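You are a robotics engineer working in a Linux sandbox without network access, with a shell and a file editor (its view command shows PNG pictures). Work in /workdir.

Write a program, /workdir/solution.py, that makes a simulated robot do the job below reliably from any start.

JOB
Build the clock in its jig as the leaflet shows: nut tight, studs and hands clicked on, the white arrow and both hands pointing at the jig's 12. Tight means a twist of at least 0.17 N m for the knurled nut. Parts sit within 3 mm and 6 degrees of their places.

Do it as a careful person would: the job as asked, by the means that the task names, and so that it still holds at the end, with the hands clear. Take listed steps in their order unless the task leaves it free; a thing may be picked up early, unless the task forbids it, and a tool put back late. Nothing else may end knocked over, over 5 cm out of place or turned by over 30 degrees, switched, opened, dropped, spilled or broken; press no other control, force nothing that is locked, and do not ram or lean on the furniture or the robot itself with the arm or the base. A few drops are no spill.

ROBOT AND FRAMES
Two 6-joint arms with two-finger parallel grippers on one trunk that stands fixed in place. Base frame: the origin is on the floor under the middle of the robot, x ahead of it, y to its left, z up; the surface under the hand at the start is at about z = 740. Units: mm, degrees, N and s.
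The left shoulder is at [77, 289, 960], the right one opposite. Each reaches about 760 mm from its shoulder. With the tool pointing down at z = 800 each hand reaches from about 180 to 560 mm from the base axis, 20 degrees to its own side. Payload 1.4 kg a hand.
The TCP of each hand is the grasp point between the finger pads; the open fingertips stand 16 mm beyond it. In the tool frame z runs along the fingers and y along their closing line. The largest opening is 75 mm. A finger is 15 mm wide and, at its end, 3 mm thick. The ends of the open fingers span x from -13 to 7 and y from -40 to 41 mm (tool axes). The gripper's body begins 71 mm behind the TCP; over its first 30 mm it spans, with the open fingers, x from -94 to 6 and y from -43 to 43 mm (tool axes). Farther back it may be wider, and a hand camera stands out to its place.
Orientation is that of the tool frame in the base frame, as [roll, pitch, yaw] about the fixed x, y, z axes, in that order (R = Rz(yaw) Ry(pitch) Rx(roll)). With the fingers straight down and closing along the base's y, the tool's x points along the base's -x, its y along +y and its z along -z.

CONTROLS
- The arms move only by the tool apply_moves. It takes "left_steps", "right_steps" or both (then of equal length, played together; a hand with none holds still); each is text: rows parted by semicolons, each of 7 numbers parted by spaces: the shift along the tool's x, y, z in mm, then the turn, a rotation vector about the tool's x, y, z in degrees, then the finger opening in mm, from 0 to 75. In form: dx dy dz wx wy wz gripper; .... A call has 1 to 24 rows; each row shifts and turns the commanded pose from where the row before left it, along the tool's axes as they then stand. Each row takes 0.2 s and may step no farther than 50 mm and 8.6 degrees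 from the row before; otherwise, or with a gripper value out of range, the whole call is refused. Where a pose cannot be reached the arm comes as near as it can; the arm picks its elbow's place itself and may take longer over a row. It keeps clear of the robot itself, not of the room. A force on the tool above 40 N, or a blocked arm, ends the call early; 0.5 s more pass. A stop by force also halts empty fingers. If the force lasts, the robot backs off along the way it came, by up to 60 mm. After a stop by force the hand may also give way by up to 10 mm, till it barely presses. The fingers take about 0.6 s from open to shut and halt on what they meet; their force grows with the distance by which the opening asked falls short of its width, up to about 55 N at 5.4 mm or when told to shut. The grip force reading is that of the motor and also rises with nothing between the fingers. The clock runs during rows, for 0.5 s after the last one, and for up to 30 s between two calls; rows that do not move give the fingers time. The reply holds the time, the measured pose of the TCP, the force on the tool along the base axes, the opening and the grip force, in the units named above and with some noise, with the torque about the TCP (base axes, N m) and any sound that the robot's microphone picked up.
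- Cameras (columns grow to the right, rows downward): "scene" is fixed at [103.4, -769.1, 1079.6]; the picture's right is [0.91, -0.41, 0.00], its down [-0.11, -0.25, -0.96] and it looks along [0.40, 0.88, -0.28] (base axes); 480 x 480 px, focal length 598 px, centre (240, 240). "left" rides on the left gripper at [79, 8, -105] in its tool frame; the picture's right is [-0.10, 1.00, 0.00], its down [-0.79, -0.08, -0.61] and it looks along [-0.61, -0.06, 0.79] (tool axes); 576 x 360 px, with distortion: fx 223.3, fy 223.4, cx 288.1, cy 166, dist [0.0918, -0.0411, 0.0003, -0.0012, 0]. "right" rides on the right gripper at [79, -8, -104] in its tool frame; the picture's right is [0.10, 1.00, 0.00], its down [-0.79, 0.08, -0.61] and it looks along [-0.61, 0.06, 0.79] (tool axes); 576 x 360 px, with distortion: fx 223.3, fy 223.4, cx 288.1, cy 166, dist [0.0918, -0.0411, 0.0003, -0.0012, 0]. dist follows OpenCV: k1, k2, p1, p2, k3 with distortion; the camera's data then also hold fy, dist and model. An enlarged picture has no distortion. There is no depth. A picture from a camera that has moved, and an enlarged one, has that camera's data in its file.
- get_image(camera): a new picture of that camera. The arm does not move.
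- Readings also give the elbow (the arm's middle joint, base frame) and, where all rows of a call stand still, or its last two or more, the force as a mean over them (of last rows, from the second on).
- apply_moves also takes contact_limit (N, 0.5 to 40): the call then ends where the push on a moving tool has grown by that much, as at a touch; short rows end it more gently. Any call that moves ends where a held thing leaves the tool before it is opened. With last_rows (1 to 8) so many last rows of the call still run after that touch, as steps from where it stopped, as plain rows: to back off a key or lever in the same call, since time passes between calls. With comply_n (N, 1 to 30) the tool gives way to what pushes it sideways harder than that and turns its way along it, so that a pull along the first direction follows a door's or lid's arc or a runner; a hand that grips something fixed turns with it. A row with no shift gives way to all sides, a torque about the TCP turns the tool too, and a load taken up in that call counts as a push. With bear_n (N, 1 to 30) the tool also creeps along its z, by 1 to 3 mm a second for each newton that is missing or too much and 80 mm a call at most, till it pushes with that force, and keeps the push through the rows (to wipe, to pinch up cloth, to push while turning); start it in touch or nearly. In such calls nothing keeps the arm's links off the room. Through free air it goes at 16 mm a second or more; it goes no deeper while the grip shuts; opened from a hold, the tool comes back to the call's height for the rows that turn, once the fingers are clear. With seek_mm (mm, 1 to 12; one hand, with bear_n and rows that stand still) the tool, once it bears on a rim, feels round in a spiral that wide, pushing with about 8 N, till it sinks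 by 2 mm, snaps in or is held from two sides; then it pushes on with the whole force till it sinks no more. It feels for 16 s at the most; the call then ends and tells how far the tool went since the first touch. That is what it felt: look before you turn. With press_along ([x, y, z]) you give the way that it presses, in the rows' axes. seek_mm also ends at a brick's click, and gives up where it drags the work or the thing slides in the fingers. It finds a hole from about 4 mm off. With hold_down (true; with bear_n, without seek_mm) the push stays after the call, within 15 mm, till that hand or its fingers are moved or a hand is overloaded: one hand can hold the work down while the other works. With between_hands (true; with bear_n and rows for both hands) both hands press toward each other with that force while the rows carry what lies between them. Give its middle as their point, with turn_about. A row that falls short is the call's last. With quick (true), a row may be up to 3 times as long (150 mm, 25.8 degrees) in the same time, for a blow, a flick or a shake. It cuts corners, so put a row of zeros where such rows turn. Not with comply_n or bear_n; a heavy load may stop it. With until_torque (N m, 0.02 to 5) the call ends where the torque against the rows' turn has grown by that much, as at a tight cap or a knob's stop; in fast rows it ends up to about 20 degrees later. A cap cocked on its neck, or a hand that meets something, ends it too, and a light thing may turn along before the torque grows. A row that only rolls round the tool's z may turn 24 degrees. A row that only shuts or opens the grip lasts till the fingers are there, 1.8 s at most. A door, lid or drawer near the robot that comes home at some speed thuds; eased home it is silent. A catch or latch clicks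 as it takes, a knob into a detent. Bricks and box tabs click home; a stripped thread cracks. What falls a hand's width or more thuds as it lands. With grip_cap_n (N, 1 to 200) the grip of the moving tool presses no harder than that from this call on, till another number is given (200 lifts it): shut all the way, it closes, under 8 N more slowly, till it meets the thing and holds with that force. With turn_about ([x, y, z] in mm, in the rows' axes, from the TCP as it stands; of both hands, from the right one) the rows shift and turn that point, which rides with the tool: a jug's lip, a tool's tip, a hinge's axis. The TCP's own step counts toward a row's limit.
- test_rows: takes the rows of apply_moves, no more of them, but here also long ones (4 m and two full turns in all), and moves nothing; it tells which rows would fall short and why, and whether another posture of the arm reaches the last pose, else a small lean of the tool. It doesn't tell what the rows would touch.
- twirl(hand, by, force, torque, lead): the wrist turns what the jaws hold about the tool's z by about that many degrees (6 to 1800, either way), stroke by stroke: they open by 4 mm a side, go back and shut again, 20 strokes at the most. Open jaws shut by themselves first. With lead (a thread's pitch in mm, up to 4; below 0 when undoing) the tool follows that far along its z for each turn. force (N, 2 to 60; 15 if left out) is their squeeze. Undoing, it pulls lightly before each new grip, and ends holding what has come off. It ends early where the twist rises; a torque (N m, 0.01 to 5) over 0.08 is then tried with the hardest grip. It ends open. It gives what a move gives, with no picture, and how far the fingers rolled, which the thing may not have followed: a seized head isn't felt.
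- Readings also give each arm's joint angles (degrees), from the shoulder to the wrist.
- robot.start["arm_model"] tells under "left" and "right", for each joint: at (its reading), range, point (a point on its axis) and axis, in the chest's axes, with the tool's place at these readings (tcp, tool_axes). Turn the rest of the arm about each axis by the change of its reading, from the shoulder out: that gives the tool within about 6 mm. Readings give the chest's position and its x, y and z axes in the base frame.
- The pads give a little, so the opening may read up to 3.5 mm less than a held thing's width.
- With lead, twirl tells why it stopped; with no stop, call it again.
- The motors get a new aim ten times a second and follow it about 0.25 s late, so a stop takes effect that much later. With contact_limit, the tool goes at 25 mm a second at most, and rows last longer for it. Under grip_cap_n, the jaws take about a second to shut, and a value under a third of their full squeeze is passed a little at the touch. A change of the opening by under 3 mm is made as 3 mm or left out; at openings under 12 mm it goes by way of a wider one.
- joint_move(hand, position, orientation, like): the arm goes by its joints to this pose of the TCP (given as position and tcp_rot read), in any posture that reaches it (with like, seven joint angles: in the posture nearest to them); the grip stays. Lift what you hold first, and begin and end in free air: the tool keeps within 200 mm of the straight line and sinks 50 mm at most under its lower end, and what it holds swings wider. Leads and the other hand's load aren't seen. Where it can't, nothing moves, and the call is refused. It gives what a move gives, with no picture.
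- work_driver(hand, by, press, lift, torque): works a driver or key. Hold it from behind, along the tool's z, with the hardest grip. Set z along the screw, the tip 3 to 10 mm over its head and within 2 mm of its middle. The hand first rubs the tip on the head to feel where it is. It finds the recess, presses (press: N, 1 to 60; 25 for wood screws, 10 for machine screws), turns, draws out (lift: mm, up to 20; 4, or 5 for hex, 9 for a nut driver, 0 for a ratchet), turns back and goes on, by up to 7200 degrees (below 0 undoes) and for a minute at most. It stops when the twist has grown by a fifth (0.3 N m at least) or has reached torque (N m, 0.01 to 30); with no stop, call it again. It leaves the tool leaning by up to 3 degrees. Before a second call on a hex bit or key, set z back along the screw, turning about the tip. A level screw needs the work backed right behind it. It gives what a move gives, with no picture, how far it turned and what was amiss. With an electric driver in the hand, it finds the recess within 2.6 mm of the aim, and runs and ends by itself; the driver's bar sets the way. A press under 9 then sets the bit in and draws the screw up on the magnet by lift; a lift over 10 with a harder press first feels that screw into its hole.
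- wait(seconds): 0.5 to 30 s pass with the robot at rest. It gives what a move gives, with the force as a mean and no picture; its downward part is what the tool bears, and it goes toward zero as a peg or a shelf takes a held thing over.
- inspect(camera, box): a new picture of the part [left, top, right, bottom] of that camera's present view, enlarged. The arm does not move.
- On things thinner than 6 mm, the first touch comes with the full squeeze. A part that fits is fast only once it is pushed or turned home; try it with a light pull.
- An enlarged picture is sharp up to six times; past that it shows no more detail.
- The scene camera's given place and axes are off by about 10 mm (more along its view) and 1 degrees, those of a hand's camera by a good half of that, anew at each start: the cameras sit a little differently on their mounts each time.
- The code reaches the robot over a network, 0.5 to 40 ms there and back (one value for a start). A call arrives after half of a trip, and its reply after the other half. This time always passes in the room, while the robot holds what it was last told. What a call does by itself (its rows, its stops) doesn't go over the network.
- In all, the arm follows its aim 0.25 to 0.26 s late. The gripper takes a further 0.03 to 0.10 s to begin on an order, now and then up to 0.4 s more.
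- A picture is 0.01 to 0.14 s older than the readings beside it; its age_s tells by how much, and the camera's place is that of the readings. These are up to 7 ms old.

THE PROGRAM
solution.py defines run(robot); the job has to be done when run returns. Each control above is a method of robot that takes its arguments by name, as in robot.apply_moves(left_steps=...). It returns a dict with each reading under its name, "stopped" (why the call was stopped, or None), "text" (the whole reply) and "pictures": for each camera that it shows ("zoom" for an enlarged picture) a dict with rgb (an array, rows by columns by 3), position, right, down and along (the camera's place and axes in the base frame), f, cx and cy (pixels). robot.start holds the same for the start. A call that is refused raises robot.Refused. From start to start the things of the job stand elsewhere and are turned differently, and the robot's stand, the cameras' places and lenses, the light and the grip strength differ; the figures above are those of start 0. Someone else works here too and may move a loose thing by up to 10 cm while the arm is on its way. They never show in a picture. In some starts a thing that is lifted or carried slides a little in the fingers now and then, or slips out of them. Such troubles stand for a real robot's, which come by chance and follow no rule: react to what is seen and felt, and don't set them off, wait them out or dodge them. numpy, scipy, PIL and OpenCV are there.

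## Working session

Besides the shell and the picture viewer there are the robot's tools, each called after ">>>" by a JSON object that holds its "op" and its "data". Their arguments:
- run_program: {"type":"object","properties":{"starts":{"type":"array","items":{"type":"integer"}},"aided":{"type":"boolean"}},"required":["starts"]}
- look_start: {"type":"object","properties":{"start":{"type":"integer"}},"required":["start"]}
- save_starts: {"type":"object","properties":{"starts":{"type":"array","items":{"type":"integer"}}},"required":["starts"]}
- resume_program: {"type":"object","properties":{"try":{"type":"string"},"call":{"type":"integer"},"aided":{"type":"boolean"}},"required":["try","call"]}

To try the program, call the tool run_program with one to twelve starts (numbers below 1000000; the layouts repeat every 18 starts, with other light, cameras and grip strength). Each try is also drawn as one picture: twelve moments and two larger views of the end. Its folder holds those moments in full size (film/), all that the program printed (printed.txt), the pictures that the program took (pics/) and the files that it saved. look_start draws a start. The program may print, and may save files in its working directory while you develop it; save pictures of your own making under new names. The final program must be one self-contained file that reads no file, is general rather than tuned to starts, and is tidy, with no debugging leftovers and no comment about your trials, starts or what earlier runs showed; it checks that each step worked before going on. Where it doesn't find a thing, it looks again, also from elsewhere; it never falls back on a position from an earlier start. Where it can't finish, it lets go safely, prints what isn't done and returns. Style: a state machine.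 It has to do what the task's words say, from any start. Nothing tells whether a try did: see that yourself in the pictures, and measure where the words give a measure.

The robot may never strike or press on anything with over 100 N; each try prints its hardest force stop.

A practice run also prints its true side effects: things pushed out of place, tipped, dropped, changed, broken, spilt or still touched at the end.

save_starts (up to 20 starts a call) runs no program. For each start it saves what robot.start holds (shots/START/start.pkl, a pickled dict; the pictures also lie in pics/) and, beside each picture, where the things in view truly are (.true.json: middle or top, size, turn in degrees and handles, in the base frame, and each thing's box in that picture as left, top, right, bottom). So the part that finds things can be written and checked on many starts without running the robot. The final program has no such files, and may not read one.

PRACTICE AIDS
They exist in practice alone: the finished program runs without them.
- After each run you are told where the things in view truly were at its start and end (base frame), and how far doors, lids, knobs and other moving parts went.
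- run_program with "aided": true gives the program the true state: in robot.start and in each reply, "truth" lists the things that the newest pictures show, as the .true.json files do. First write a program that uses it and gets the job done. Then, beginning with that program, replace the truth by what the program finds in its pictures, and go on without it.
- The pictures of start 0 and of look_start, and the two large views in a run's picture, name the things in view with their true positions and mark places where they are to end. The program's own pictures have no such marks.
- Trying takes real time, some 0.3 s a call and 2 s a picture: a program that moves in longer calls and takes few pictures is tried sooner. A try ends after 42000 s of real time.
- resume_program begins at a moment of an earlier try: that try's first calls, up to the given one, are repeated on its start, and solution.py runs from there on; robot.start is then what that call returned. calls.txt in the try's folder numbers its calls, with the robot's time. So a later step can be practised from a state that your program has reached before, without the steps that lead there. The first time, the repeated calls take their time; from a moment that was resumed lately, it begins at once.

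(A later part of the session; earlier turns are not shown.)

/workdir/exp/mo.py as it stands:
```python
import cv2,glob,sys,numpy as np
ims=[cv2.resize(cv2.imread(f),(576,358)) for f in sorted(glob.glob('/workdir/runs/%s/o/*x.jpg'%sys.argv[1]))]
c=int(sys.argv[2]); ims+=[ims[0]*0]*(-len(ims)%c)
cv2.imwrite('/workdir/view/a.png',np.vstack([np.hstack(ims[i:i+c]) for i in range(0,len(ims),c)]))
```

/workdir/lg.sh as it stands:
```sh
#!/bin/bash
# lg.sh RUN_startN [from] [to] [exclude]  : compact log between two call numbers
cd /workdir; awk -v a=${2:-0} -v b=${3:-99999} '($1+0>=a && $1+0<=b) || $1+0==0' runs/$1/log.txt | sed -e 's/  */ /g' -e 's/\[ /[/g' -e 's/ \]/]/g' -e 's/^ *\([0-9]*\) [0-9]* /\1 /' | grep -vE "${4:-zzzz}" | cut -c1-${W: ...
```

```bash
cd /workdir && cat src/models.py src/parts.py src/plan.py
```

```text
# ---------------------------------------------------------------- the things of the job
# Each shape stands on z = 0; its x axis points at its 12, where it has one.

TABLE = 740.0
BOTH = (1, -1)

BOARD_TOP, RACK_TOP = 9.0, 17.0
RACK_HOLES = [shift(x, y, RACK_TOP) for x in (-44, 0, 44) for y in (-66, -22, 22, 66)]
TRAY = Shape(
    [block(-72, 228, -161.7, 98, 0, BOARD_TOP), block(-60, 60, -84, 84, BOARD_TOP, RACK_TOP)]
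    + [block(x - 20, x + 20, -128, -116, BOARD_TOP, RACK_TOP) for x in (-27, 38)]
    + [block(x - half, x + half, y - 11.5, y + 11.5, BOARD_TOP, RACK_TOP)
       for x, y, half in ((104, -77, 11), (104, -129.5, 11), (138.3, -77, 3.5), (143.6, -129.5, 3.5))],
    [apply(hole, circle(2.9, 0, corners=12)) for hole in RACK_HOLES], spacing=5)

PLATE_TOP, NEST_TOP, POST_TOP = 22.0, 30.5, 42.0
JIG = Shape(
    [block(-110, 130, -100, 100, 0, PLATE_TOP), block(107.5, 129.5, -14, 14, PLATE_TOP, 48),
     block(-37, -29, -37, 37, PLATE_TOP, NEST_TOP)]
    + [block(29, 37, 11.5 * b, 37 * b, PLATE_TOP, NEST_TOP) for b in BOTH]
    + [block(16.5 * a, 29 * a, 29 * b, 37 * b, PLATE_TOP, NEST_TOP) for a in BOTH for b in BOTH]
    + [cylinder(9, PLATE_TOP, POST_TOP, 60 * a, 60 * b, 20) for a in BOTH for b in BOTH],
    spacing=4)

STAND_TOP, FACE_TOP = 39.0, 6.0
STAND = Shape([block(-150, 150, -130, 130, 0, BOARD_TOP)]
              + [block(-60, 60, 44 * b, 56 * b, BOARD_TOP, STAND_TOP) for b in BOTH], spacing=6)
FACE_HOLES = [rz(-30 * hour) @ shift(84, 0, FACE_TOP) for hour in range(12)]
ARROW = polygon([(55, -9), (73.5, 0), (55, 9)], FACE_TOP)
FACE = Shape(
    [cylinder(100, 0, FACE_TOP, corners=96)],
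    [ARROW, circle(4.35, FACE_TOP, corners=20), circle(7, FACE_TOP, corners=24)]
    + [apply(hole, circle(r, 0, corners=12)) for hole in FACE_HOLES for r in (2.75, 4.3)], spacing=4)


@functools.lru_cache(maxsize=None)
def studded_face(*studs):
    """The face with these studs on it, each given as its radius, x and y."""
    heads = [cylinder(radius, FACE_TOP, FACE_TOP + 9.7, x, y, 16) for radius, x, y in studs]
    return Shape(FACE.solids + heads, FACE.marks, spacing=4)


LEAFLET = Shape(
    [Solid(polygon(oblong(0, 150, -210, 210), 0), polygon(oblong(146, 150, -210, 210), 263))],
    [apply(shift(-0.5) @ ry(29), [(0, y, z) for y, z in oblong(*panel)])
     for panel in ((-101, 0, 10, 274), (101, 202, 10, 274), (-202, 202, 98, 186))], spacing=10)

CASE_TOP, THREAD_TOP, PIPE_TOP, PIN_TOP = 16.0, 39.0, 47.7, 56.0
SHAFT = [cylinder(4, CASE_TOP, THREAD_TOP), cylinder(2.75, THREAD_TOP, PIPE_TOP, corners=24),
         cylinder(1.55, PIPE_TOP, PIN_TOP, corners=16)]
SPINDLE = Shape(SHAFT, spacing=0.8)
LETTERING = polygon(oblong(-21, -13, -21, 21), CASE_TOP)
MOVEMENT = Shape([block(-27.6, 27.6, -27.6, 27.6, 0.4, CASE_TOP - 0.4), block(28, 44, -8.5, 8.5, 1, 2)] + SHAFT)


def ring(radius, bore, height, *more):
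    return Shape([cylinder(radius, 0, height, corners=48), *more], [circle(bore, height, corners=32)], 0.8)


def stud(*profile):
    head = Solid(*(circle(radius, z) for radius, z in profile), smooth=True)
    return Shape([head, cylinder(2.4, 0.3 - PEG, 0, corners=20)], spacing=0.8)


def clock_hand(bore, length, waist):
    blade = [(5, -4), (0.6 * length, -waist), (length, 0), (0.6 * length, waist), (5, 4)]
    return ring(7.5, bore, 8, prism(blade, 0, 2.5))


PEG = 5.4
GASKET, WASHER, NUT = ring(14, 4.35, 4), ring(12, 4.3, 2), ring(10.7, 4.3, 10)
QUARTER_STUD = stud((7.95, 0), (7.92, 8.9), (7.6, 9.7), (7.1, 10))
HOUR_STUD = stud((6, 0), (5.97, 9), (5.75, 9.7))
HOUR_HAND, MINUTE_HAND = clock_hand(2.95, 50, 6.5), clock_hand(1.8, 72.5, 4.5)


def squashed_gasket(gap, twist):
    """The gasket between fingers that stand that far apart along the y axis of twist."""
    squash = twist @ np.diag([1, min(1, (gap + 1.5) / 28), 1, 1]) @ inverse(twist)
    return Shape([Solid(*apply(squash, GASKET.solids[0].loops), smooth=True)], [apply(squash, GASKET.marks[0])], 0.8)


TRUNK = Shape([block(-150, 160, -440, 440, 800, 864)]
              + [cylinder(61.5, 864, 1025, 60, 300 * b, 16) for b in BOTH], spacing=100)

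# A finger's sections in the tool frame: z, least x, and the inner and outer side from its pad.
FINGER = [(16, -4, 0, 2.9), (4.6, -13.7, 0, 4.9), (-11.5, -29.5, 0.9, 7.7), (-32, -58, 0.5, 16.2),
          (-46, -95, 1, 27), (-71, -95, 1, 30)]
HOUSING = [block(-94, 6, -43, 43, -101, -71), cylinder(34, -200, -101, -44, corners=12),
           block(72, 110, -26, 26, -132, -98)]
WRIST = Shape([block(-90, 30, -30, 30, 43, 105), block(-32, 32, -45, 45, -32, 43)], spacing=15)
TIP = np.array([(7, 0, 16), (-4, 0, 16)], float)
OPEN = 75.0
FINGER_EDGE = np.array([(7, outer, z) for z, _, _, outer in FINGER[3::-1]] + [(7, 0, 16)]
                       + [(x, inner, z) for z, x, inner, _ in FINGER[:3]]) + [0, OPEN / 2, 0]
OPEN_FINGERS = Shape([], [np.vstack([FINGER_EDGE, FINGER_EDGE[-2:0:-1]]) * [1, side, 1] for side in BOTH])


@functools.lru_cache(maxsize=None)
def gripper(gap):
    solids = []
    for side in BOTH:
        loops = [polygon(oblong(x, 7, side * (gap / 2 + inner), side * (gap / 2 + outer)), z)
                 for z, x, inner, outer in FINGER]
        solids += [Solid(lower, upper) for upper, lower in zip(loops, loops[1:])]
    return Shape(solids + HOUSING, spacing=8)


# ---------------------------------------------------------------- loose parts

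@dataclasses.dataclass(eq=False)
class Kind:
    name: str
    shape: Shape
    colour: tuple           # in Lab
    width: float            # between the fingers
    low: float              # height of the fingertips above its underside
    squeeze: float
    entry: float            # how far above its seat it first meets the hole or the shaft
    home: float             # how far above its seat it is surely in
    proud: float            # how far above its seat it may be left
    count: int = 1
    leans: tuple = (0,)     # the ways in which it can lie
    pointed: bool = False   # it has a 12 of its own
    snaps: bool = False
    plain: float = 1.0      # how well its outline shows on the dark movement

    @property
    def body(self):
        return self.shape.solids[0].corners

    @property
    def middle(self):
        return (self.body.min(axis=0) + self.body.max(axis=0)) / 2

    @property
    def foot(self):
        return self.shape.corners[:, 2].min() * UP

    @property
    def slides(self):
        """Whether it slides down the shaft by itself."""
        return not (self.snaps or self.pointed)

    @property
    def opening(self):
        return self.width + 14

    def stances(self):
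        """Its poses on a flat top, with the middle of its body over the origin."""
        poses = [rz(yaw) @ ry(lean) @ shift(*-self.middle) for lean in self.leans
                 for yaw in range(0, 360, 8 if self.pointed else 20 if lean % 180 else 360)]
        return [raised(pose, -lowest(pose, self.shape.corners)) for pose in poses]

    def stance(self, pose):
        """The yaw and the lean of a part, taken as one of its ways of lying if that is near."""
        lean = min(self.leans, key=lambda lean: abs(lean - lean_of(pose)))
        if abs(lean - lean_of(pose)) > 12 and not self.pointed:
            lean = 5 * round(lean_of(pose) / 5)
        return bearing(pose[:, 2]) if lean % 180 else bearing(pose[:, 1]) - 90, lean

    def lying(self, pose, yaw, lean):
        """The pose with this yaw and lean that keeps the middle of the body where it is."""
        return shift(*apply(pose, self.middle)) @ rz(yaw) @ ry(lean) @ shift(*-self.middle)

    def merit(self, match):
        return match.evidence * match.score * (0.75 if self.stance(match.pose)[1] % 90 else 1)

    def is_home(self, step):
        return step is not None and step[2] < self.proud and np.hypot(*step[3:5]) < 3.5

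    def has_colour(self, tint, leeway=1.0):
        chroma, wanted = np.hypot(*tint[1:]), np.hypot(*self.colour[1:])
        if wanted < 20:
            return chroma < 17 * leeway and abs(tint[0] - self.colour[0]) < 50 * leeway
        return chroma > 0.45 * wanted / leeway and abs(bearing(tint[1:]) - bearing(self.colour[1:])) < 22 * leeway


WHITE, BRASS = (100, 0, 2), (80, 0, 54)
MOVEMENTS = Kind('movement', MOVEMENT, (15, 0, -2), 8, 23, 50, NEST_TOP - PLATE_TOP, 4.5, 3, pointed=True)
GASKETS = Kind('gasket', GASKET, (50, 0, -8), 26.5, -3, 18, 40, 16, 3, plain=0.75)
WASHERS = Kind('washer', WASHER, BRASS, 24, -3.5, 20, 30, 8, 3)
NUTS = Kind('nut', NUT, WHITE, 21.5, 2.5, 40, 22, 3, 6.5, leans=(0, 90))
QUARTER_STUDS = Kind('quarter stud', QUARTER_STUD, BRASS, 16, 3, 40, PEG, 3.5, 0.7, 4, (0, 40, 90, 180), snaps=True)
HOUR_STUDS = Kind('hour stud', HOUR_STUD, WHITE, 12, 3, 40, PEG, 3.5, 0.7, 8, (0, 50, 90, 180), snaps=True)
HOUR_HANDS = Kind('hour hand', HOUR_HAND, (68, 30, 46), 15, 3, 40, 16, 5, 0.7, pointed=True, snaps=True)
MINUTE_HANDS = Kind('minute hand', MINUTE_HAND, (92, -22, 68), 15, 3, 40, 7, 4.5, 0.7, pointed=True, snaps=True)
STUDS, HANDS = (QUARTER_STUDS, HOUR_STUDS), (HOUR_HANDS, MINUTE_HANDS)
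KINDS = (MOVEMENTS, *HANDS, GASKETS, WASHERS, NUTS, *STUDS)


class Part(Thing):
    def __init__(self, kind, match):
        super().__init__(kind.name, kind.shape, match.pose)
        self.kind, self.score = kind, match.score
        self.seated = self.balked = False

    def middle(self):
        return apply(self.pose, self.kind.middle)


class Finder:
    """Finds the loose parts, and tells how each one lies."""

    def __init__(self, cell):
        self.cell = cell
        self.sides = collections.deque([(0, -10), (50, 5), (-50, 5)])

    def parts(self, kind):
        return [thing for thing in self.cell.things if thing.shape is kind.shape]

    def missing(self):
        return [kind for kind in KINDS if len(self.parts(kind)) < kind.count]

    def holes(self, kind, spot):
        """The holes in which a part of this kind that is seen at the spot may stand."""
        cell = self.cell
        holes = [cell.tray.pose @ hole for hole in RACK_HOLES] + [cell.face.pose @ hole for hole in FACE_HOLES]
        return [hole for hole in holes if kind in STUDS and apart(at(hole), spot) < 9]

    def guesses(self, kind, spot):
        poses = [shift(*spot[:2], self.cell.support([spot])[0]) @ stance for stance in kind.stances()]
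        for hole in self.holes(kind, spot):
            poses[0] = shift(*spot[:2], hole[2, 3])
        return poses

    def grounded(self, view, kind, pose):
        """The pose moved along the line of sight onto the top on which the part best has room to lie."""
        middle, floor = apply(pose, kind.middle), lowest(pose, kind.shape.corners)
        ray = (middle - at(view.eye)) / (middle - at(view.eye))[2]
        under = np.vstack([middle + share * (apply(pose, kind.body) - middle) for share in (0, 0.5, 1)])
        tries = [(slack + 3 * (abs(top - floor) > 3), slack, top) for slack in range(0, 7, 2)
                 for top in set(self.cell.support(middle + circle(12, 0))) if abs(top - floor) < 20]
        for _, slack, top in sorted(tries):
            for aside in circle(slack, 0, corners=8):
                heights = self.cell.support(under + (top - floor) * ray + aside)
                if heights[0] == heights.max() == top:
                    return shift(*(top - floor) * ray) @ pose if abs(top - floor) > 3 else pose
        return pose

    def recognise(self, arm, kind, spot, radius, part=None):
        """The best fit of a part of this kind near the spot, if it is good enough."""
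        guesses = ([part.pose] if part else []) + self.guesses(kind, spot)
        view = self.cell.look(arm, kind.shape, guesses[0], radius + 8 + 30 * kind.pointed, part)
        spread = [4, 4, 5, 8, 8, 6] if kind is MOVEMENTS else [4, 4, 1, 0.3, 0.3, 6]
        step = max(1.1, radius / 13)
        starts = scan(view, kind.shape, guesses, radius, step, 5, SAME)
        for guess in (*guesses[:2], guesses[-1]):
            starts += scan(view, kind.shape, [guess], radius, step, 1, SAME)
        match = max((fit(view, kind.shape, start, spread) for start in starts + guesses[:1]), key=kind.merit)
        if kind is not MOVEMENTS and 0.3 < match.score < 0.75:
            match = max(match, *self.slanted(view, kind, match.pose), key=kind.merit)
        if kind is MOVEMENTS:
            pose = fit(view, kind.shape, match.pose, spread, (20, 15, 10, 7, 5, 3)).pose
            match = fit(view, kind.shape, view.facing(pose, LETTERING, 90, 0.25, SPINDLE)[0], spread)
        elif kind.stance(match.pose)[1] in kind.leans and not self.holes(kind, at(match.pose)):
            match = match._replace(pose=self.grounded(view, kind, match.pose))
        return match if self.credible(view, kind, match, 0.4 if part else 0.7) else None

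    @staticmethod
    def slanted(view, kind, pose):
        """Fits near this pose at any slant, as the part may be propped up on something."""
        if kind.pointed:
            guesses = [pose @ rz(yaw) @ ry(pitch) @ rx(roll)
                       for yaw in (-6, 0, 6) for pitch in (-10, 0, 10) for roll in range(-45, 46, 15)]
        else:
            guesses = [pose] + [kind.lying(pose, yaw, lean)
                                for lean in range(20, min(max(kind.leans) + 50, 180), 20) for yaw in range(0, 360, 20)]
        for start in [pose] + scan(view, kind.shape, guesses, 4, 0.8, 4, SAME):
            free = fit(view, kind.shape, start, [4, 4, 2, 25, 25, 10], (10, 10, 7, 7, 5, 3)).pose
            if not kind.pointed or lean_of(free) < 8:
                free = kind.lying(free, *kind.stance(free))
            yield fit(view, kind.shape, free, [4, 4, 1, 0.3, 0.3, 6])

    @staticmethod
    def credible(view, kind, match, seen):
        odd = 0.12 * (kind.stance(match.pose)[1] % 90 > 0)
        return (match.score > (0.57 if kind.pointed else 0.47) + odd and match.weakest > 0.28 + odd and match.seen > seen
                and kind.has_colour(view.tint(apply(match.pose, kind.body))))

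    def rivals(self, point, margin):
        """The things that are thought to take up this point."""
        return [thing for thing in self.cell.things
                if thing.distance([point])[0] < (margin if isinstance(thing, Part) else -1)]

    def add(self, arm, kind, spot):
        """Notes a part that is made out near the spot, in place of what was made out there less well."""
        cell = self.cell
        match = self.recognise(arm, kind, spot, 4 + 0.7 * kind.shape.radius)
        if match and np.ptp(cell.support([spot, Part(kind, match).middle()])) > 2:
            match = max(match, self.recognise(arm, kind, Part(kind, match).middle(), 10) or match, key=kind.merit)
        if match:
            rivals = self.rivals(Part(kind, match).middle(), 3)
            if all(rival.score < match.score for rival in rivals):
                cell.things = [thing for thing in cell.things if thing not in rivals] + [Part(kind, match)]

    def examine(self, arm, part):
        """Looks closely where the part was last seen, steeply if it lay on its side; forgets it if it is gone."""
        for turn, tilt in ((0, -10 if part.kind.stance(part.pose)[1] % 180 else 10), (50 * arm.outward, 15)):
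            self.cell.face_toward(arm, part.middle(), 210, turn + self.sides[0][0] / 2, tilt)
            if match := self.recognise(arm, part.kind, part.middle(), 18, part):
                part.pose = match.pose
                break
        if not match or sum(apart(other.middle(), part.middle()) < 8 for other in self.parts(part.kind)) > 1:
            self.cell.things.remove(part)
        return part in self.cell.things

    def comb(self, arm, point, kinds):
        """Takes a closer look at each spot round the point that has the size and colour of a missing part."""
        view = arm.look(point, 250)
        view.cover(LEAFLET, self.cell.leaflet.pose, 8)
        for kind in kinds:
            size, height = np.ptp(kind.body[:, 0]) / 2, kind.middle[2] + 3
            rounds = view.rounds((size + 1) * view.scale(point))[:20 if kind in STUDS else 3]
            for pixel in (*rounds, *view.blobs(kind.colour, (size + 2) * view.scale(point))[:12]):
                ray = np.array([view.ground(pixel, TABLE + height + rise) for rise in range(50, -1, -1)])
                spot = ray[np.argmax(self.cell.support(ray) > ray[:, 2] - height - 0.5)]
                if (len(self.parts(kind)) < kind.count + 2 * (kind in STUDS) and spot[0] > 130
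                        and all(rival.score < 0.6 and rival.shape is not kind.shape for rival in self.rivals(spot, 4))
                        and kind.has_colour(view.tint(spot + circle(0.7 * size, 0)), 1.15)):
                    self.add(arm, kind, spot)

    def search(self, kinds, near, enough, most=30):
        """Combs the table patch by patch, outward from the given point, till there are enough parts."""
        cell, (turn, tilt) = self.cell, self.sides[0]
        self.sides.rotate()
        patches = [apply(cell.tray.pose, [x, y, 0]) for x in (-45, 160) for y in range(-180, 800, 200)]
        patches += [apply(cell.tray.pose, [310, y, 0]) for y in (-180, 20)]
        patches = [[*near[:2], TABLE]] + [patch for patch in patches if apart(patch, near) > 50]
        for point in np.array(sorted(patches, key=lambda patch: apart(patch, near))[:most]):
            if not enough():
                arm = cell.nearer(point)
                cell.face_toward(arm, point, 330, turn - bearing(point - at(arm.foot)) / 2, tilt)
                self.comb(arm, point, kinds)

    def search_missing(self, near, most):
        self.search(self.missing(), near, lambda: not self.missing(), most)


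# ---------------------------------------------------------------- grasps and routes

# Where a part can be left: on a flat top, or else in a hole or on the shaft of its base.
Rest = collections.namedtuple('Rest', 'pose base')
Grasp = collections.namedtuple('Grasp', 'arm rest pose')
HOVER = 35.0


def pinch(point, heading, tilt):
    """The tool's pose when its fingertips reach down to the point."""
    pose = shift(*point) @ pointing(heading, tilt) @ shift(-np.interp(tilt, [-33, 0, 50], [-4, 1.5, 7]), 0, -16)
    return raised(pose, point[2] - lowest(pose, TIP))


def over(pose, height=HOVER):
    """The tool's pose that high over this one; next to the trunk it also lies farther out, along the pads."""
    out = np.array([1, 0, 0]) - pose[:3, 1] * pose[0, 1]
    return shift(*height * (UP + out * np.interp(pose[0, 3], [190, 230], [1.3, 0]))) @ pose


def cheapest_chain(source, target, cost, goals, allowed):
    """A* over the edges from node 0 to a goal; the costly test of an edge is made only when it is used."""
    to_go = np.full(max(source.max(), target.max(), *goals) + 1, np.inf)
    to_go[goals] = 0
    for _ in range(10):
        np.minimum.at(to_go, source, cost + to_go[target])
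    queue, done = [(0, 0, 0, [])], set()
    while queue:
        _, spent, node, chain = heapq.heappop(queue)
        if node not in done and (not chain or allowed(chain[-1])):
            if node in goals:
                return chain
            done.add(node)
            for edge in np.flatnonzero(source == node):
                if to_go[target[edge]] < np.inf:
                    total = spent + cost[edge]
                    heapq.heappush(queue, (total + 1.02 * to_go[target[edge]], total, target[edge], chain + [edge]))
    return []


class Planner:
    """Plans how a part gets to a seat: which arm takes it how, and where it is laid down for a new grasp."""

    TWISTS, TILTS = np.mgrid[0:360:10, -40:61:5].reshape(2, -1)
    PINCHES = np.array([pinch((0, 0, 0), *way) for way in zip(TWISTS, TILTS)])
    DODGES = [(0, 2), (2.5, 0), (-2.5, 0), (2.5, 2), (-2.5, 2)]     # along the pads and up, where room is short
    CORNERS = [(x, y * b, z, 1) for x, y, z in ((7, 35, -36), (110, 26, -98), (-95, 43, -46)) for b in BOTH]

    def __init__(self, cell):
        self.cell, self.mishaps = cell, []

    def clearings(self, part):
        """A few flat, empty places between the things on the table."""
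        cell = self.cell
        corners = np.vstack([apply(thing.pose, thing.shape.corners) for thing in (cell.tray, cell.jig, cell.stand)])
        bounds = ConvexHull(corners[:, :2]).equations
        grid = np.mgrid[260:560:15, -330:480:15, 0:1].reshape(3, -1).T.astype(float)
        around = np.vstack([circle(share * (0.5 * part.shape.radius + 21), 0, corners=16) for share in (0.3, 0.65, 1)])
        points = (grid[:, None] + around).reshape(-1, 3)
        heights = cell.support(points)
        points[:, 2] = heights + 4
        empty = (points[:, :2] @ bounds[:, :2].T + bounds[:, 2]).max(axis=1) < 0
        for thing in cell.things:
            if thing is not part and (thing is cell.leaflet or isinstance(thing, Part)):
                near = apart(points.T, at(thing.pose)) < 2 * thing.shape.radius + 15
                empty[near] &= thing.distance(points[near]) > 15
        heights, chosen = heights.reshape(len(grid), -1), []
        grid[:, 2] = heights[:, 0]
        flat = (np.ptp(heights, axis=1) < 1) & (grid[:, 2] < TABLE + BOARD_TOP + 1)
        for spot in sorted(grid[flat & empty.reshape(len(grid), -1).all(axis=1)], key=lambda s: apart(s, (370, 20))):
            if len(chosen) < 6 and all(apart(spot, other) > 75 for other in chosen):
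                chosen.append(spot)
        return chosen

    def relays(self, part):
        kind, tray, rests = part.kind, self.cell.tray, []
        stances = [rz(yaw) @ shift(-kind.shape.middle[0]) for yaw in range(0, 360, 30 if kind.pointed else 360)]
        if kind in STUDS:
            others = [thing for thing in self.cell.things if isinstance(thing, Part) and thing is not part]
            rests = [Rest(tray.pose @ hole, tray) for hole in RACK_HOLES
                     if all(apart(at(tray.pose @ hole), other.middle()) > 25 for other in others)]
            stances = [shift(z=kind.width / 2) @ rz(yaw) @ ry(90) for yaw in range(0, 360, 30)]
        return rests + [Rest(shift(*spot) @ stance, None) for spot in self.clearings(part) for stance in stances]

    def options(self, kind, arm, rest):
        """The grasps of this arm that reach the rest, as rows of twist, tilt against the part, hold and cost."""
        yaw, lean = kind.stance(rest.pose)
        poses = shift(*apply(rest.pose, [0, 0, kind.low])) @ rz(yaw) @ self.PINCHES
        joints = arm.solve_roughly(poses)
        space = np.minimum(room(joints), room(arm.solve_roughly(raised(poses, HOVER + kind.entry / 2))) + 2)
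        tilts = wrap(self.TILTS + np.where(self.TWISTS == 180, -lean, lean))
        askew = (self.TWISTS % 180 > 0) & (lean % 180 > 0)
        cost = np.interp(self.TILTS, [-40, -25, -10, 10, 25, 35, 45, 60], [4.5, 2, 1.3, 1, 1.2, 1.6, 2.3, 4.8])
        cost += np.maximum(14 - space, 0) / 8 + (joints[:, 4] / 70) ** 2 + (joints[:, 5] / 250) ** 2
        cost += np.max([np.maximum(16 - TRUNK.distance(poses[:, :3] @ corner), 0) for corner in self.CORNERS], 0) / 3
        cost += askew * (0.5 + (self.TWISTS % 90 > 0))
        if kind in HANDS:                   # a finger should neither hide the blade nor stand over it
            cost += np.interp(np.abs(wrap(self.TWISTS)), [0, 10, 50, 90, 120, 160], [0.1, 1.5, 1.5, 0.5, 0.9, 0])
        for mishap in self.mishaps:
            if apart(at(mishap), at(rest.pose)) < 35:
                cost += 1.5 * np.exp(-np.square(poses - mishap)[:, :3, :3].sum(axis=(1, 2)) / 0.3)
        if kind.low < 0:                    # slanted fingers hold a thin ring by their corners alone
            cost += np.maximum(self.TILTS - 20, 0) / 6
        if rest.base:                       # a low camera hardly sees where the hole is
            cost += np.maximum(self.TILTS - 35, 0) / 4
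        holds = (36 * (arm is self.cell.right) + (askew | kind.pointed) * self.TWISTS // 10) * 72 + tilts // 5 % 72
        return np.c_[self.TWISTS, tilts, holds, cost][space > 2.5]

    def tool_pose(self, kind, rest, twist, tilt):
        yaw, lean = kind.stance(rest.pose)
        floor = lowest(rest.pose, kind.shape.corners)
        if kind.low < 0 and not rest.base:  # a ring on a narrow block is taken deeper
            floor -= 8 * (np.median(self.cell.support(at(rest.pose) + circle(16, 0))) < floor - 5)
        over_blade = kind in HANDS and 30 < twist % 180 < 150
        low = kind.low + 1.3 * over_blade + (lean == 90) * (-1 if abs(tilt) > 40 else 0.5)
        pose = rest.pose @ pinch((0, 0, low), twist, tilt)
        if lean == 180 or (lean and (twist % 180 or abs(tilt) > 80)):
            own_tilt = wrap(tilt + (lean if twist == 180 else -lean))
            pose = pinch(apply(rest.pose, kind.middle + UP), yaw + twist, own_tilt)
        sunk = floor - lowest(pose, TIP)
        return raised(pose, sunk) if sunk > 0 or lean >= 90 or (lean and twist % 180) else pose

    def roomy(self, part, grasp):
        kind = part.kind
        stations = [(2.5, kind.opening), (HOVER, kind.opening), (2.5, kind.width), (4.5, kind.opening + 4)]
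        if lowest(grasp.pose, TIP) < lowest(grasp.rest.pose, kind.body) - 1.5:
            stations.append((-2.5, kind.width - 2))     # the fingers must not pinch what the part lies on
        return all(self.cell.free(grasp.arm, over(grasp.pose, height), gap, 0.5, [part]) for height, gap in stations)

    def route(self, part, goals, cramped=False):
        """The grasps that bring the part to one of the goals: by turns one takes it and one leaves it."""
        kind, arms = part.kind, self.cell.arms
        rests = [Rest(part.pose, None)] + goals + self.relays(part)
        tables = {(r, a): self.options(kind, arm, rest) for r, rest in enumerate(rests) for a, arm in enumerate(arms)}
        table = np.vstack([np.c_[np.tile(key, (len(rows), 1)), rows] for key, rows in tables.items()])
        (places, sides, twists, tilts, holds), costs = table[:, :5].astype(int).T, table[:, 5]
        options = np.arange(len(table))
        edges = [(places, len(rests) + holds, costs, options)]
        for slack in range(-20, 21, 5) if len(kind.leans) > 1 else (0, 10):  # at a relay it may be let go aslant
            fits = places > (len(goals) if slack else 0)
            slanted = holds - holds % 72 + (holds + slack // 5) % 72
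            edges.append([row[fits] for row in (len(rests) + slanted, places, costs + (slack / 10) ** 2, options)])
        source, target, cost, option = map(np.concatenate, zip(*edges))

        @functools.lru_cache(maxsize=None)
        def grasp(i):
            rest = rests[places[i]]
            pose = self.tool_pose(kind, rest, twists[i], tilts[i])
            for along, up in self.DODGES if cramped and not places[i] else [(0, 0)]:
                found = Grasp(arms[sides[i]], rest, shift(*along * np.cross(pose[:3, 1], UP) + up * UP) @ pose)
                if self.roomy(part, found):
                    return found
            return None

        chain = cheapest_chain(source, target, cost, list(range(1, len(goals) + 1)), lambda edge: grasp(option[edge]))
        return [grasp(option[edge]) for edge in chain] if chain or cramped else self.route(part, goals, True)
```

```bash
cd /workdir && cat exp/x1.py; python3 exp/mo.py 076_start97 3; ls runs/076_start97 runs/076_start97/o; cat runs/076_start97/calls.txt | tail -30
```

```text
exec(open('/workdir/exp/p1.py').read().split("def run(robot):")[0])
def snap(arm,p,tag):
    v=arm.look(p,60,masked=False); overlay(v,[],tag,'x')
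def run(robot):
    spy=Spy(robot); job=Dev.job=restore('/workdir/runs/073_start97/ck_1050.pkl'); Dev.calls=2000
    cell=job.cell; arm=cell.left; arm.take(robot.start); arm.opening=0; arm.aim=arm.joints
    p=np.array([364.9,-16.7,762.])
    arm.set_opening(26); snap(arm,p,'opened')
    spy.wait(seconds=2); snap(arm,p,'waited')
    for i in range(4):
        arm.glide(raised(arm.pose(arm.aim),9),7); st(arm,'up'); snap(arm,p,'up')
    say('END')
runs/076_start97:
calls.txt
film
film.png
log.txt
o
pics
printed.txt
solution.py

runs/076_start97/o:
2002x.jpg
2004x.jpg
2006x.jpg
2008x.jpg
2010x.jpg
2012x.jpg
1068 1788.5 s apply_moves
1069 1788.5 s inspect
1070 1788.6 s inspect
1071 1792.0 s apply_moves
1072 1794.9 s apply_moves
1073 1796.8 s apply_moves
1074 1796.8 s inspect
1075 1796.9 s inspect
1076 1798.7 s apply_moves
1077 1802.0 s apply_moves
1078 1802.0 s inspect
1079 1802.0 s inspect
1080 1805.0 s apply_moves
1081 1808.0 s apply_moves
1082 1809.9 s apply_moves
1083 1809.9 s inspect
1084 1809.9 s inspect
1085 1810.7 s apply_moves
1086 1812.1 s apply_moves
1087 1812.1 s inspect
1088 1814.7 s wait
1089 1814.7 s inspect
1090 1815.6 s apply_moves
1091 1815.7 s inspect
1092 1816.6 s apply_moves
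1093 1816.6 s inspect
1094 1817.5 s apply_moves
1095 1817.5 s inspect
1096 1818.6 s apply_moves
1097 1818.6 s inspect
```

View /workdir/view/a.png

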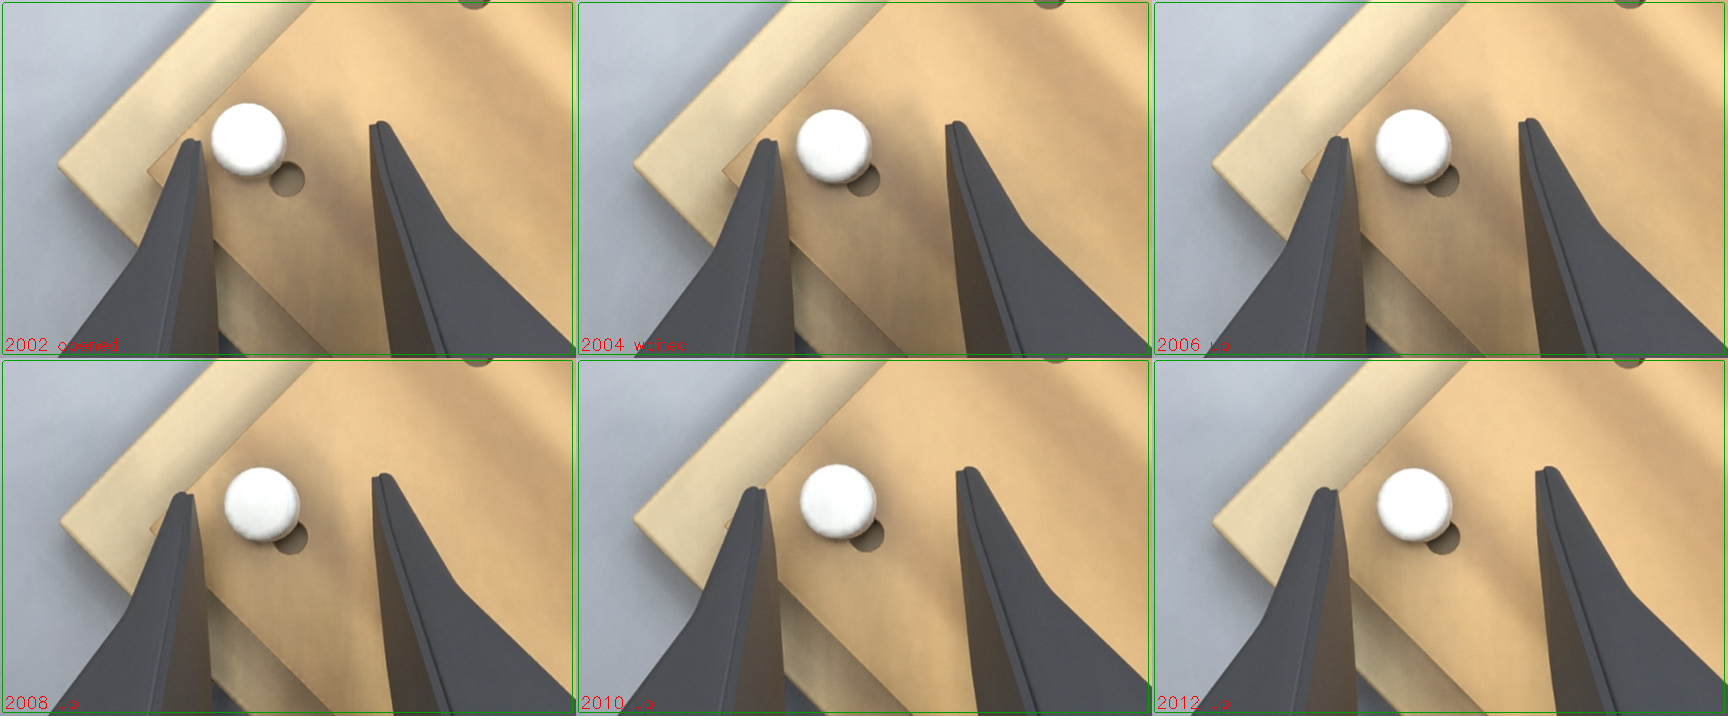

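```bash
cd /workdir && ./lg.sh 073_start97 1048 1104; cat runs/075_start97/log.txt | tail; cat runs/075_start97/printed.txt | tail -30
```

```text
0 == checkpoint STATE SURVEY real 0 cpu 1
1049 opening 26 l [479.3 151.7 808.8] F [-1.89 0.56 -0.1] gap 26.2
1050 == checkpoint install hour stud real 2009 cpu 85
1050 plan hour stud [358.9 71.4 746.8] y140 l90 l@[359. 71. 747.] h-40 t45 > l@[365. -19. 757.] h-130 t-35 tray > l@[365. -19. 757.] h-40 t10 tray > l@[506. 267. 788.] h1
1053 recognise hour stud True 0.73/0.65/1.00 [358.9 71.4 746.7] y-42 l90.1
1053 plan hour stud [358.9 71.4 746.7] y139 l90 l@[359. 71. 747.] h-41 t45 > l@[365. -19. 757.] h-130 t-35 tray > l@[365. -19. 757.] h-40 t10 tray > l@[506. 267. 788.] h1
1053 LEG hour stud l90 l@[359. 71. 747.] h-41 t45 > l@[365. -19. 757.] h-130 t-35 tray
1054 opening 26 l [355.5 68.7 869.8] F [-0.03 0.04 -0.14] gap 25.9
1057 reach l [-0.4 0.2 0.3] F [0. -0.1 0.5] gap 25.9
1058 see look HOUR_STUD 0.67/1.00 [359.5 71.9 747.7] yaw -38.0 lean 90.1
1059 reach l [-0.6 1.2 -0.2] F [0.3 0. -0.4] gap 25.9
1060 see look HOUR_STUD 0.69/1.00 [358.6 70.8 747.9] yaw 9.9 lean 90.1
1061 LOWER 2.7 l [346.7 82.8 757.9] F [-2.6 1.7 7.2] gap 25.9
1062 opening 0 l [347.9 83.3 758.2] F [-1.48 1.84 5.27] gap 10.5
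1063 opening 0 l [347.8 83. 758.2] F [-0.39 0.92 3.78] gap 10.1
1068 reach l [-0. 1.1 -2.1] F [-0.7 2.3 0.1] gap 10.1
1069 see look HOUR_STUD 0.82/0.39 [365.9 -16.1 772.1] yaw 50.0 lean 9.9
1069 held vs plan [0.6 -0. 0.4] [-0. 0. 0.]
1070 see refit TRAY 0.83/0.47 [409.3 -82.8 741.8] yaw 0.1 lean 0.2
1072 reach l [0.4 0.2 -0.2] F [1.2 -1.9 0.1] gap 10.1
1073 LOWER 8.3 l [0.5 0.1 6.8] F [-2.6 3.9 4.7] gap 10.1
1074 see look HOUR_STUD 0.78/0.39 [370.2 -21.8 765.3] yaw 49.7 lean 10.2
1074 held vs plan [0.6 -0.1 0.2] [0. -0.7 0.1]
1075 see refit TRAY 0.82/0.47 [409.1 -82.2 740.2] yaw 0.1 lean 0.1
1075 SEEN [0.7 -0.4 8.1] 
1076 TOUCH [0. -0. 3.]
1077 reach l [-0.9 -0.3 0.3] F [-0.5 0.6 -0.8] gap 10.1
1078 see look HOUR_STUD 0.85/0.39 [365.1 -17.6 774.3] yaw 49.9 lean 10.4
1078 held vs plan [0.7 -0. 0.1] [0.1 -0.6 0.]
1079 see refit TRAY 0.84/0.47 [408.5 -83.8 741.6] yaw -0.1 lean 0.1
1081 reach l [0.9 0.4 0.4] F [-0.3 1.5 0.4] gap 10.1
1082 LOWER 1.5 l [-0.5 1.3 -0.] F [-1.1 1.7 2.2] gap 10.1
1083 see look HOUR_STUD 0.74/0.39 [364.9 -15.8 761.3] yaw 50.0 lean 9.8
1083 held vs plan [0.7 -0.1 0.2] [0.1 -0.7 0.1]
1084 see refit TRAY 0.83/0.43 [408.7 -82.9 740.7] yaw -0.0 lean 0.2
1084 SEEN [-0.4 0.5 0.8] 
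1084 FELT hour stud True
1086 opening 26 l [359.9 -23.1 781.4] F [-0.98 1.79 -0.05] gap 26.2
1087 plan hour stud [364.9 -16.7 762.4] y50 l0 l@[365. -17. 762.] h-38 t10 > l@[506. 267. 788.] h1 t10 face
1091 recognise hour stud False 0.62/0.35/1.00 [365.7 -10.3 757.8] y163 l25.0
1094 recognise hour stud True 0.61/0.36/1.00 [362.4 -12.2 756.9] y1 l0.0
1094 plan hour stud [362.4 -12.2 756.9] y1 l0 l@[362. -12. 757.] h-39 t10 > l@[506. 267. 788.] h1 t10 face
1094 LEG hour stud l0 l@[362. -12. 757.] h-39 t10 > l@[506. 267. 788.] h1 t10 face
1095 opening 26 l [345. -37.5 860.2] F [0.04 0.05 0.06] gap 26.2
1098 reach l [-1.4 -0.4 -0.7] F [-1.5 0.5 -0.4] gap 26.2
1099 see look HOUR_STUD 0.52/0.98 [362.4 -9.2 756.7] yaw 0.6 lean 0.1
1100 reach l [0. -0.1 0.1] F [1.2 -1.2 0.2] gap 26.2
1101 see look HOUR_STUD 0.44/0.93 [364. -8.9 757.] yaw 0.6 lean 0.1
1102 >> apply_moves heard: thud, thud, thud | stopped in row 1 (left hand): the force on the tool passed its limit at 113 N (the readings are from after the stop); the co
1103 >> joint_move heard: thud
1103 PRINT Trying again: the left arm was stopped: stopped in row 1 (left hand): the force on the tool passed its limit at 113 N (the readings are from after the stop); t
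2000     0    start l [359.8 -22.9 781.2] F [-1.9  2.9  0. ] gap 10.1
2002  1812    opening 26 l [360.  -22.9 781.2] F [-0.91  1.89  0.08] gap 26.2
2003  1812 END
```

```bash
cd /workdir && ls runs/073_start97/o | awk '$1>"1060" && $1<"1110"' | tr '\n' ' '; cat exp/o.py; cat lg.sh
```

```text
1060HOUR_STUD.jpg 1069HOUR_STUD.jpg 1070TRAY.jpg 1074HOUR_STUD.jpg 1075TRAY.jpg 1078HOUR_STUD.jpg 1079TRAY.jpg 1083HOUR_STUD.jpg 1084TRAY.jpg 1091rec.jpg 1094rec.jpg 1099HOUR_STUD.jpg 1101HOUR_STUD.jpg 1109rec.jpg import sys,glob,cv2,numpy as np
# o.py RUN_startK COLS call...   saved overlays -> view/a.png
ims=[cv2.resize(cv2.imread(sorted(glob.glob('/workdir/runs/%s/o/%04d*'%(sys.argv[1],int(c))))[-1]),(576,360)) for c in sys.argv[3:]]; n=int(sys.argv[2])
ims+=[ims[0]*0]*(-len(ims)%n); cv2.imwrite('/workdir/view/a.png',np.vstack([np.hstack(ims[i:i+n]) for i in range(0,len(ims),n)]))
#!/bin/bash
# lg.sh RUN_startN [from] [to] [exclude]  : compact log between two call numbers
cd /workdir; awk -v a=${2:-0} -v b=${3:-99999} '($1+0>=a && $1+0<=b) || $1+0==0' runs/$1/log.txt | sed -e 's/  */ /g' -e 's/\[ /[/g' -e 's/ \]/]/g' -e 's/^ *\([0-9]*\) [0-9]* /\1 /' | grep -vE "${4:-zzzz}" | cut -c1-${W:-170}
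```

```bash
cd /workdir && python3 exp/o.py 073_start97 3 1069 1074 1078 1083 1084 1091 1094 1099 1101
```

```text
(no output)
```

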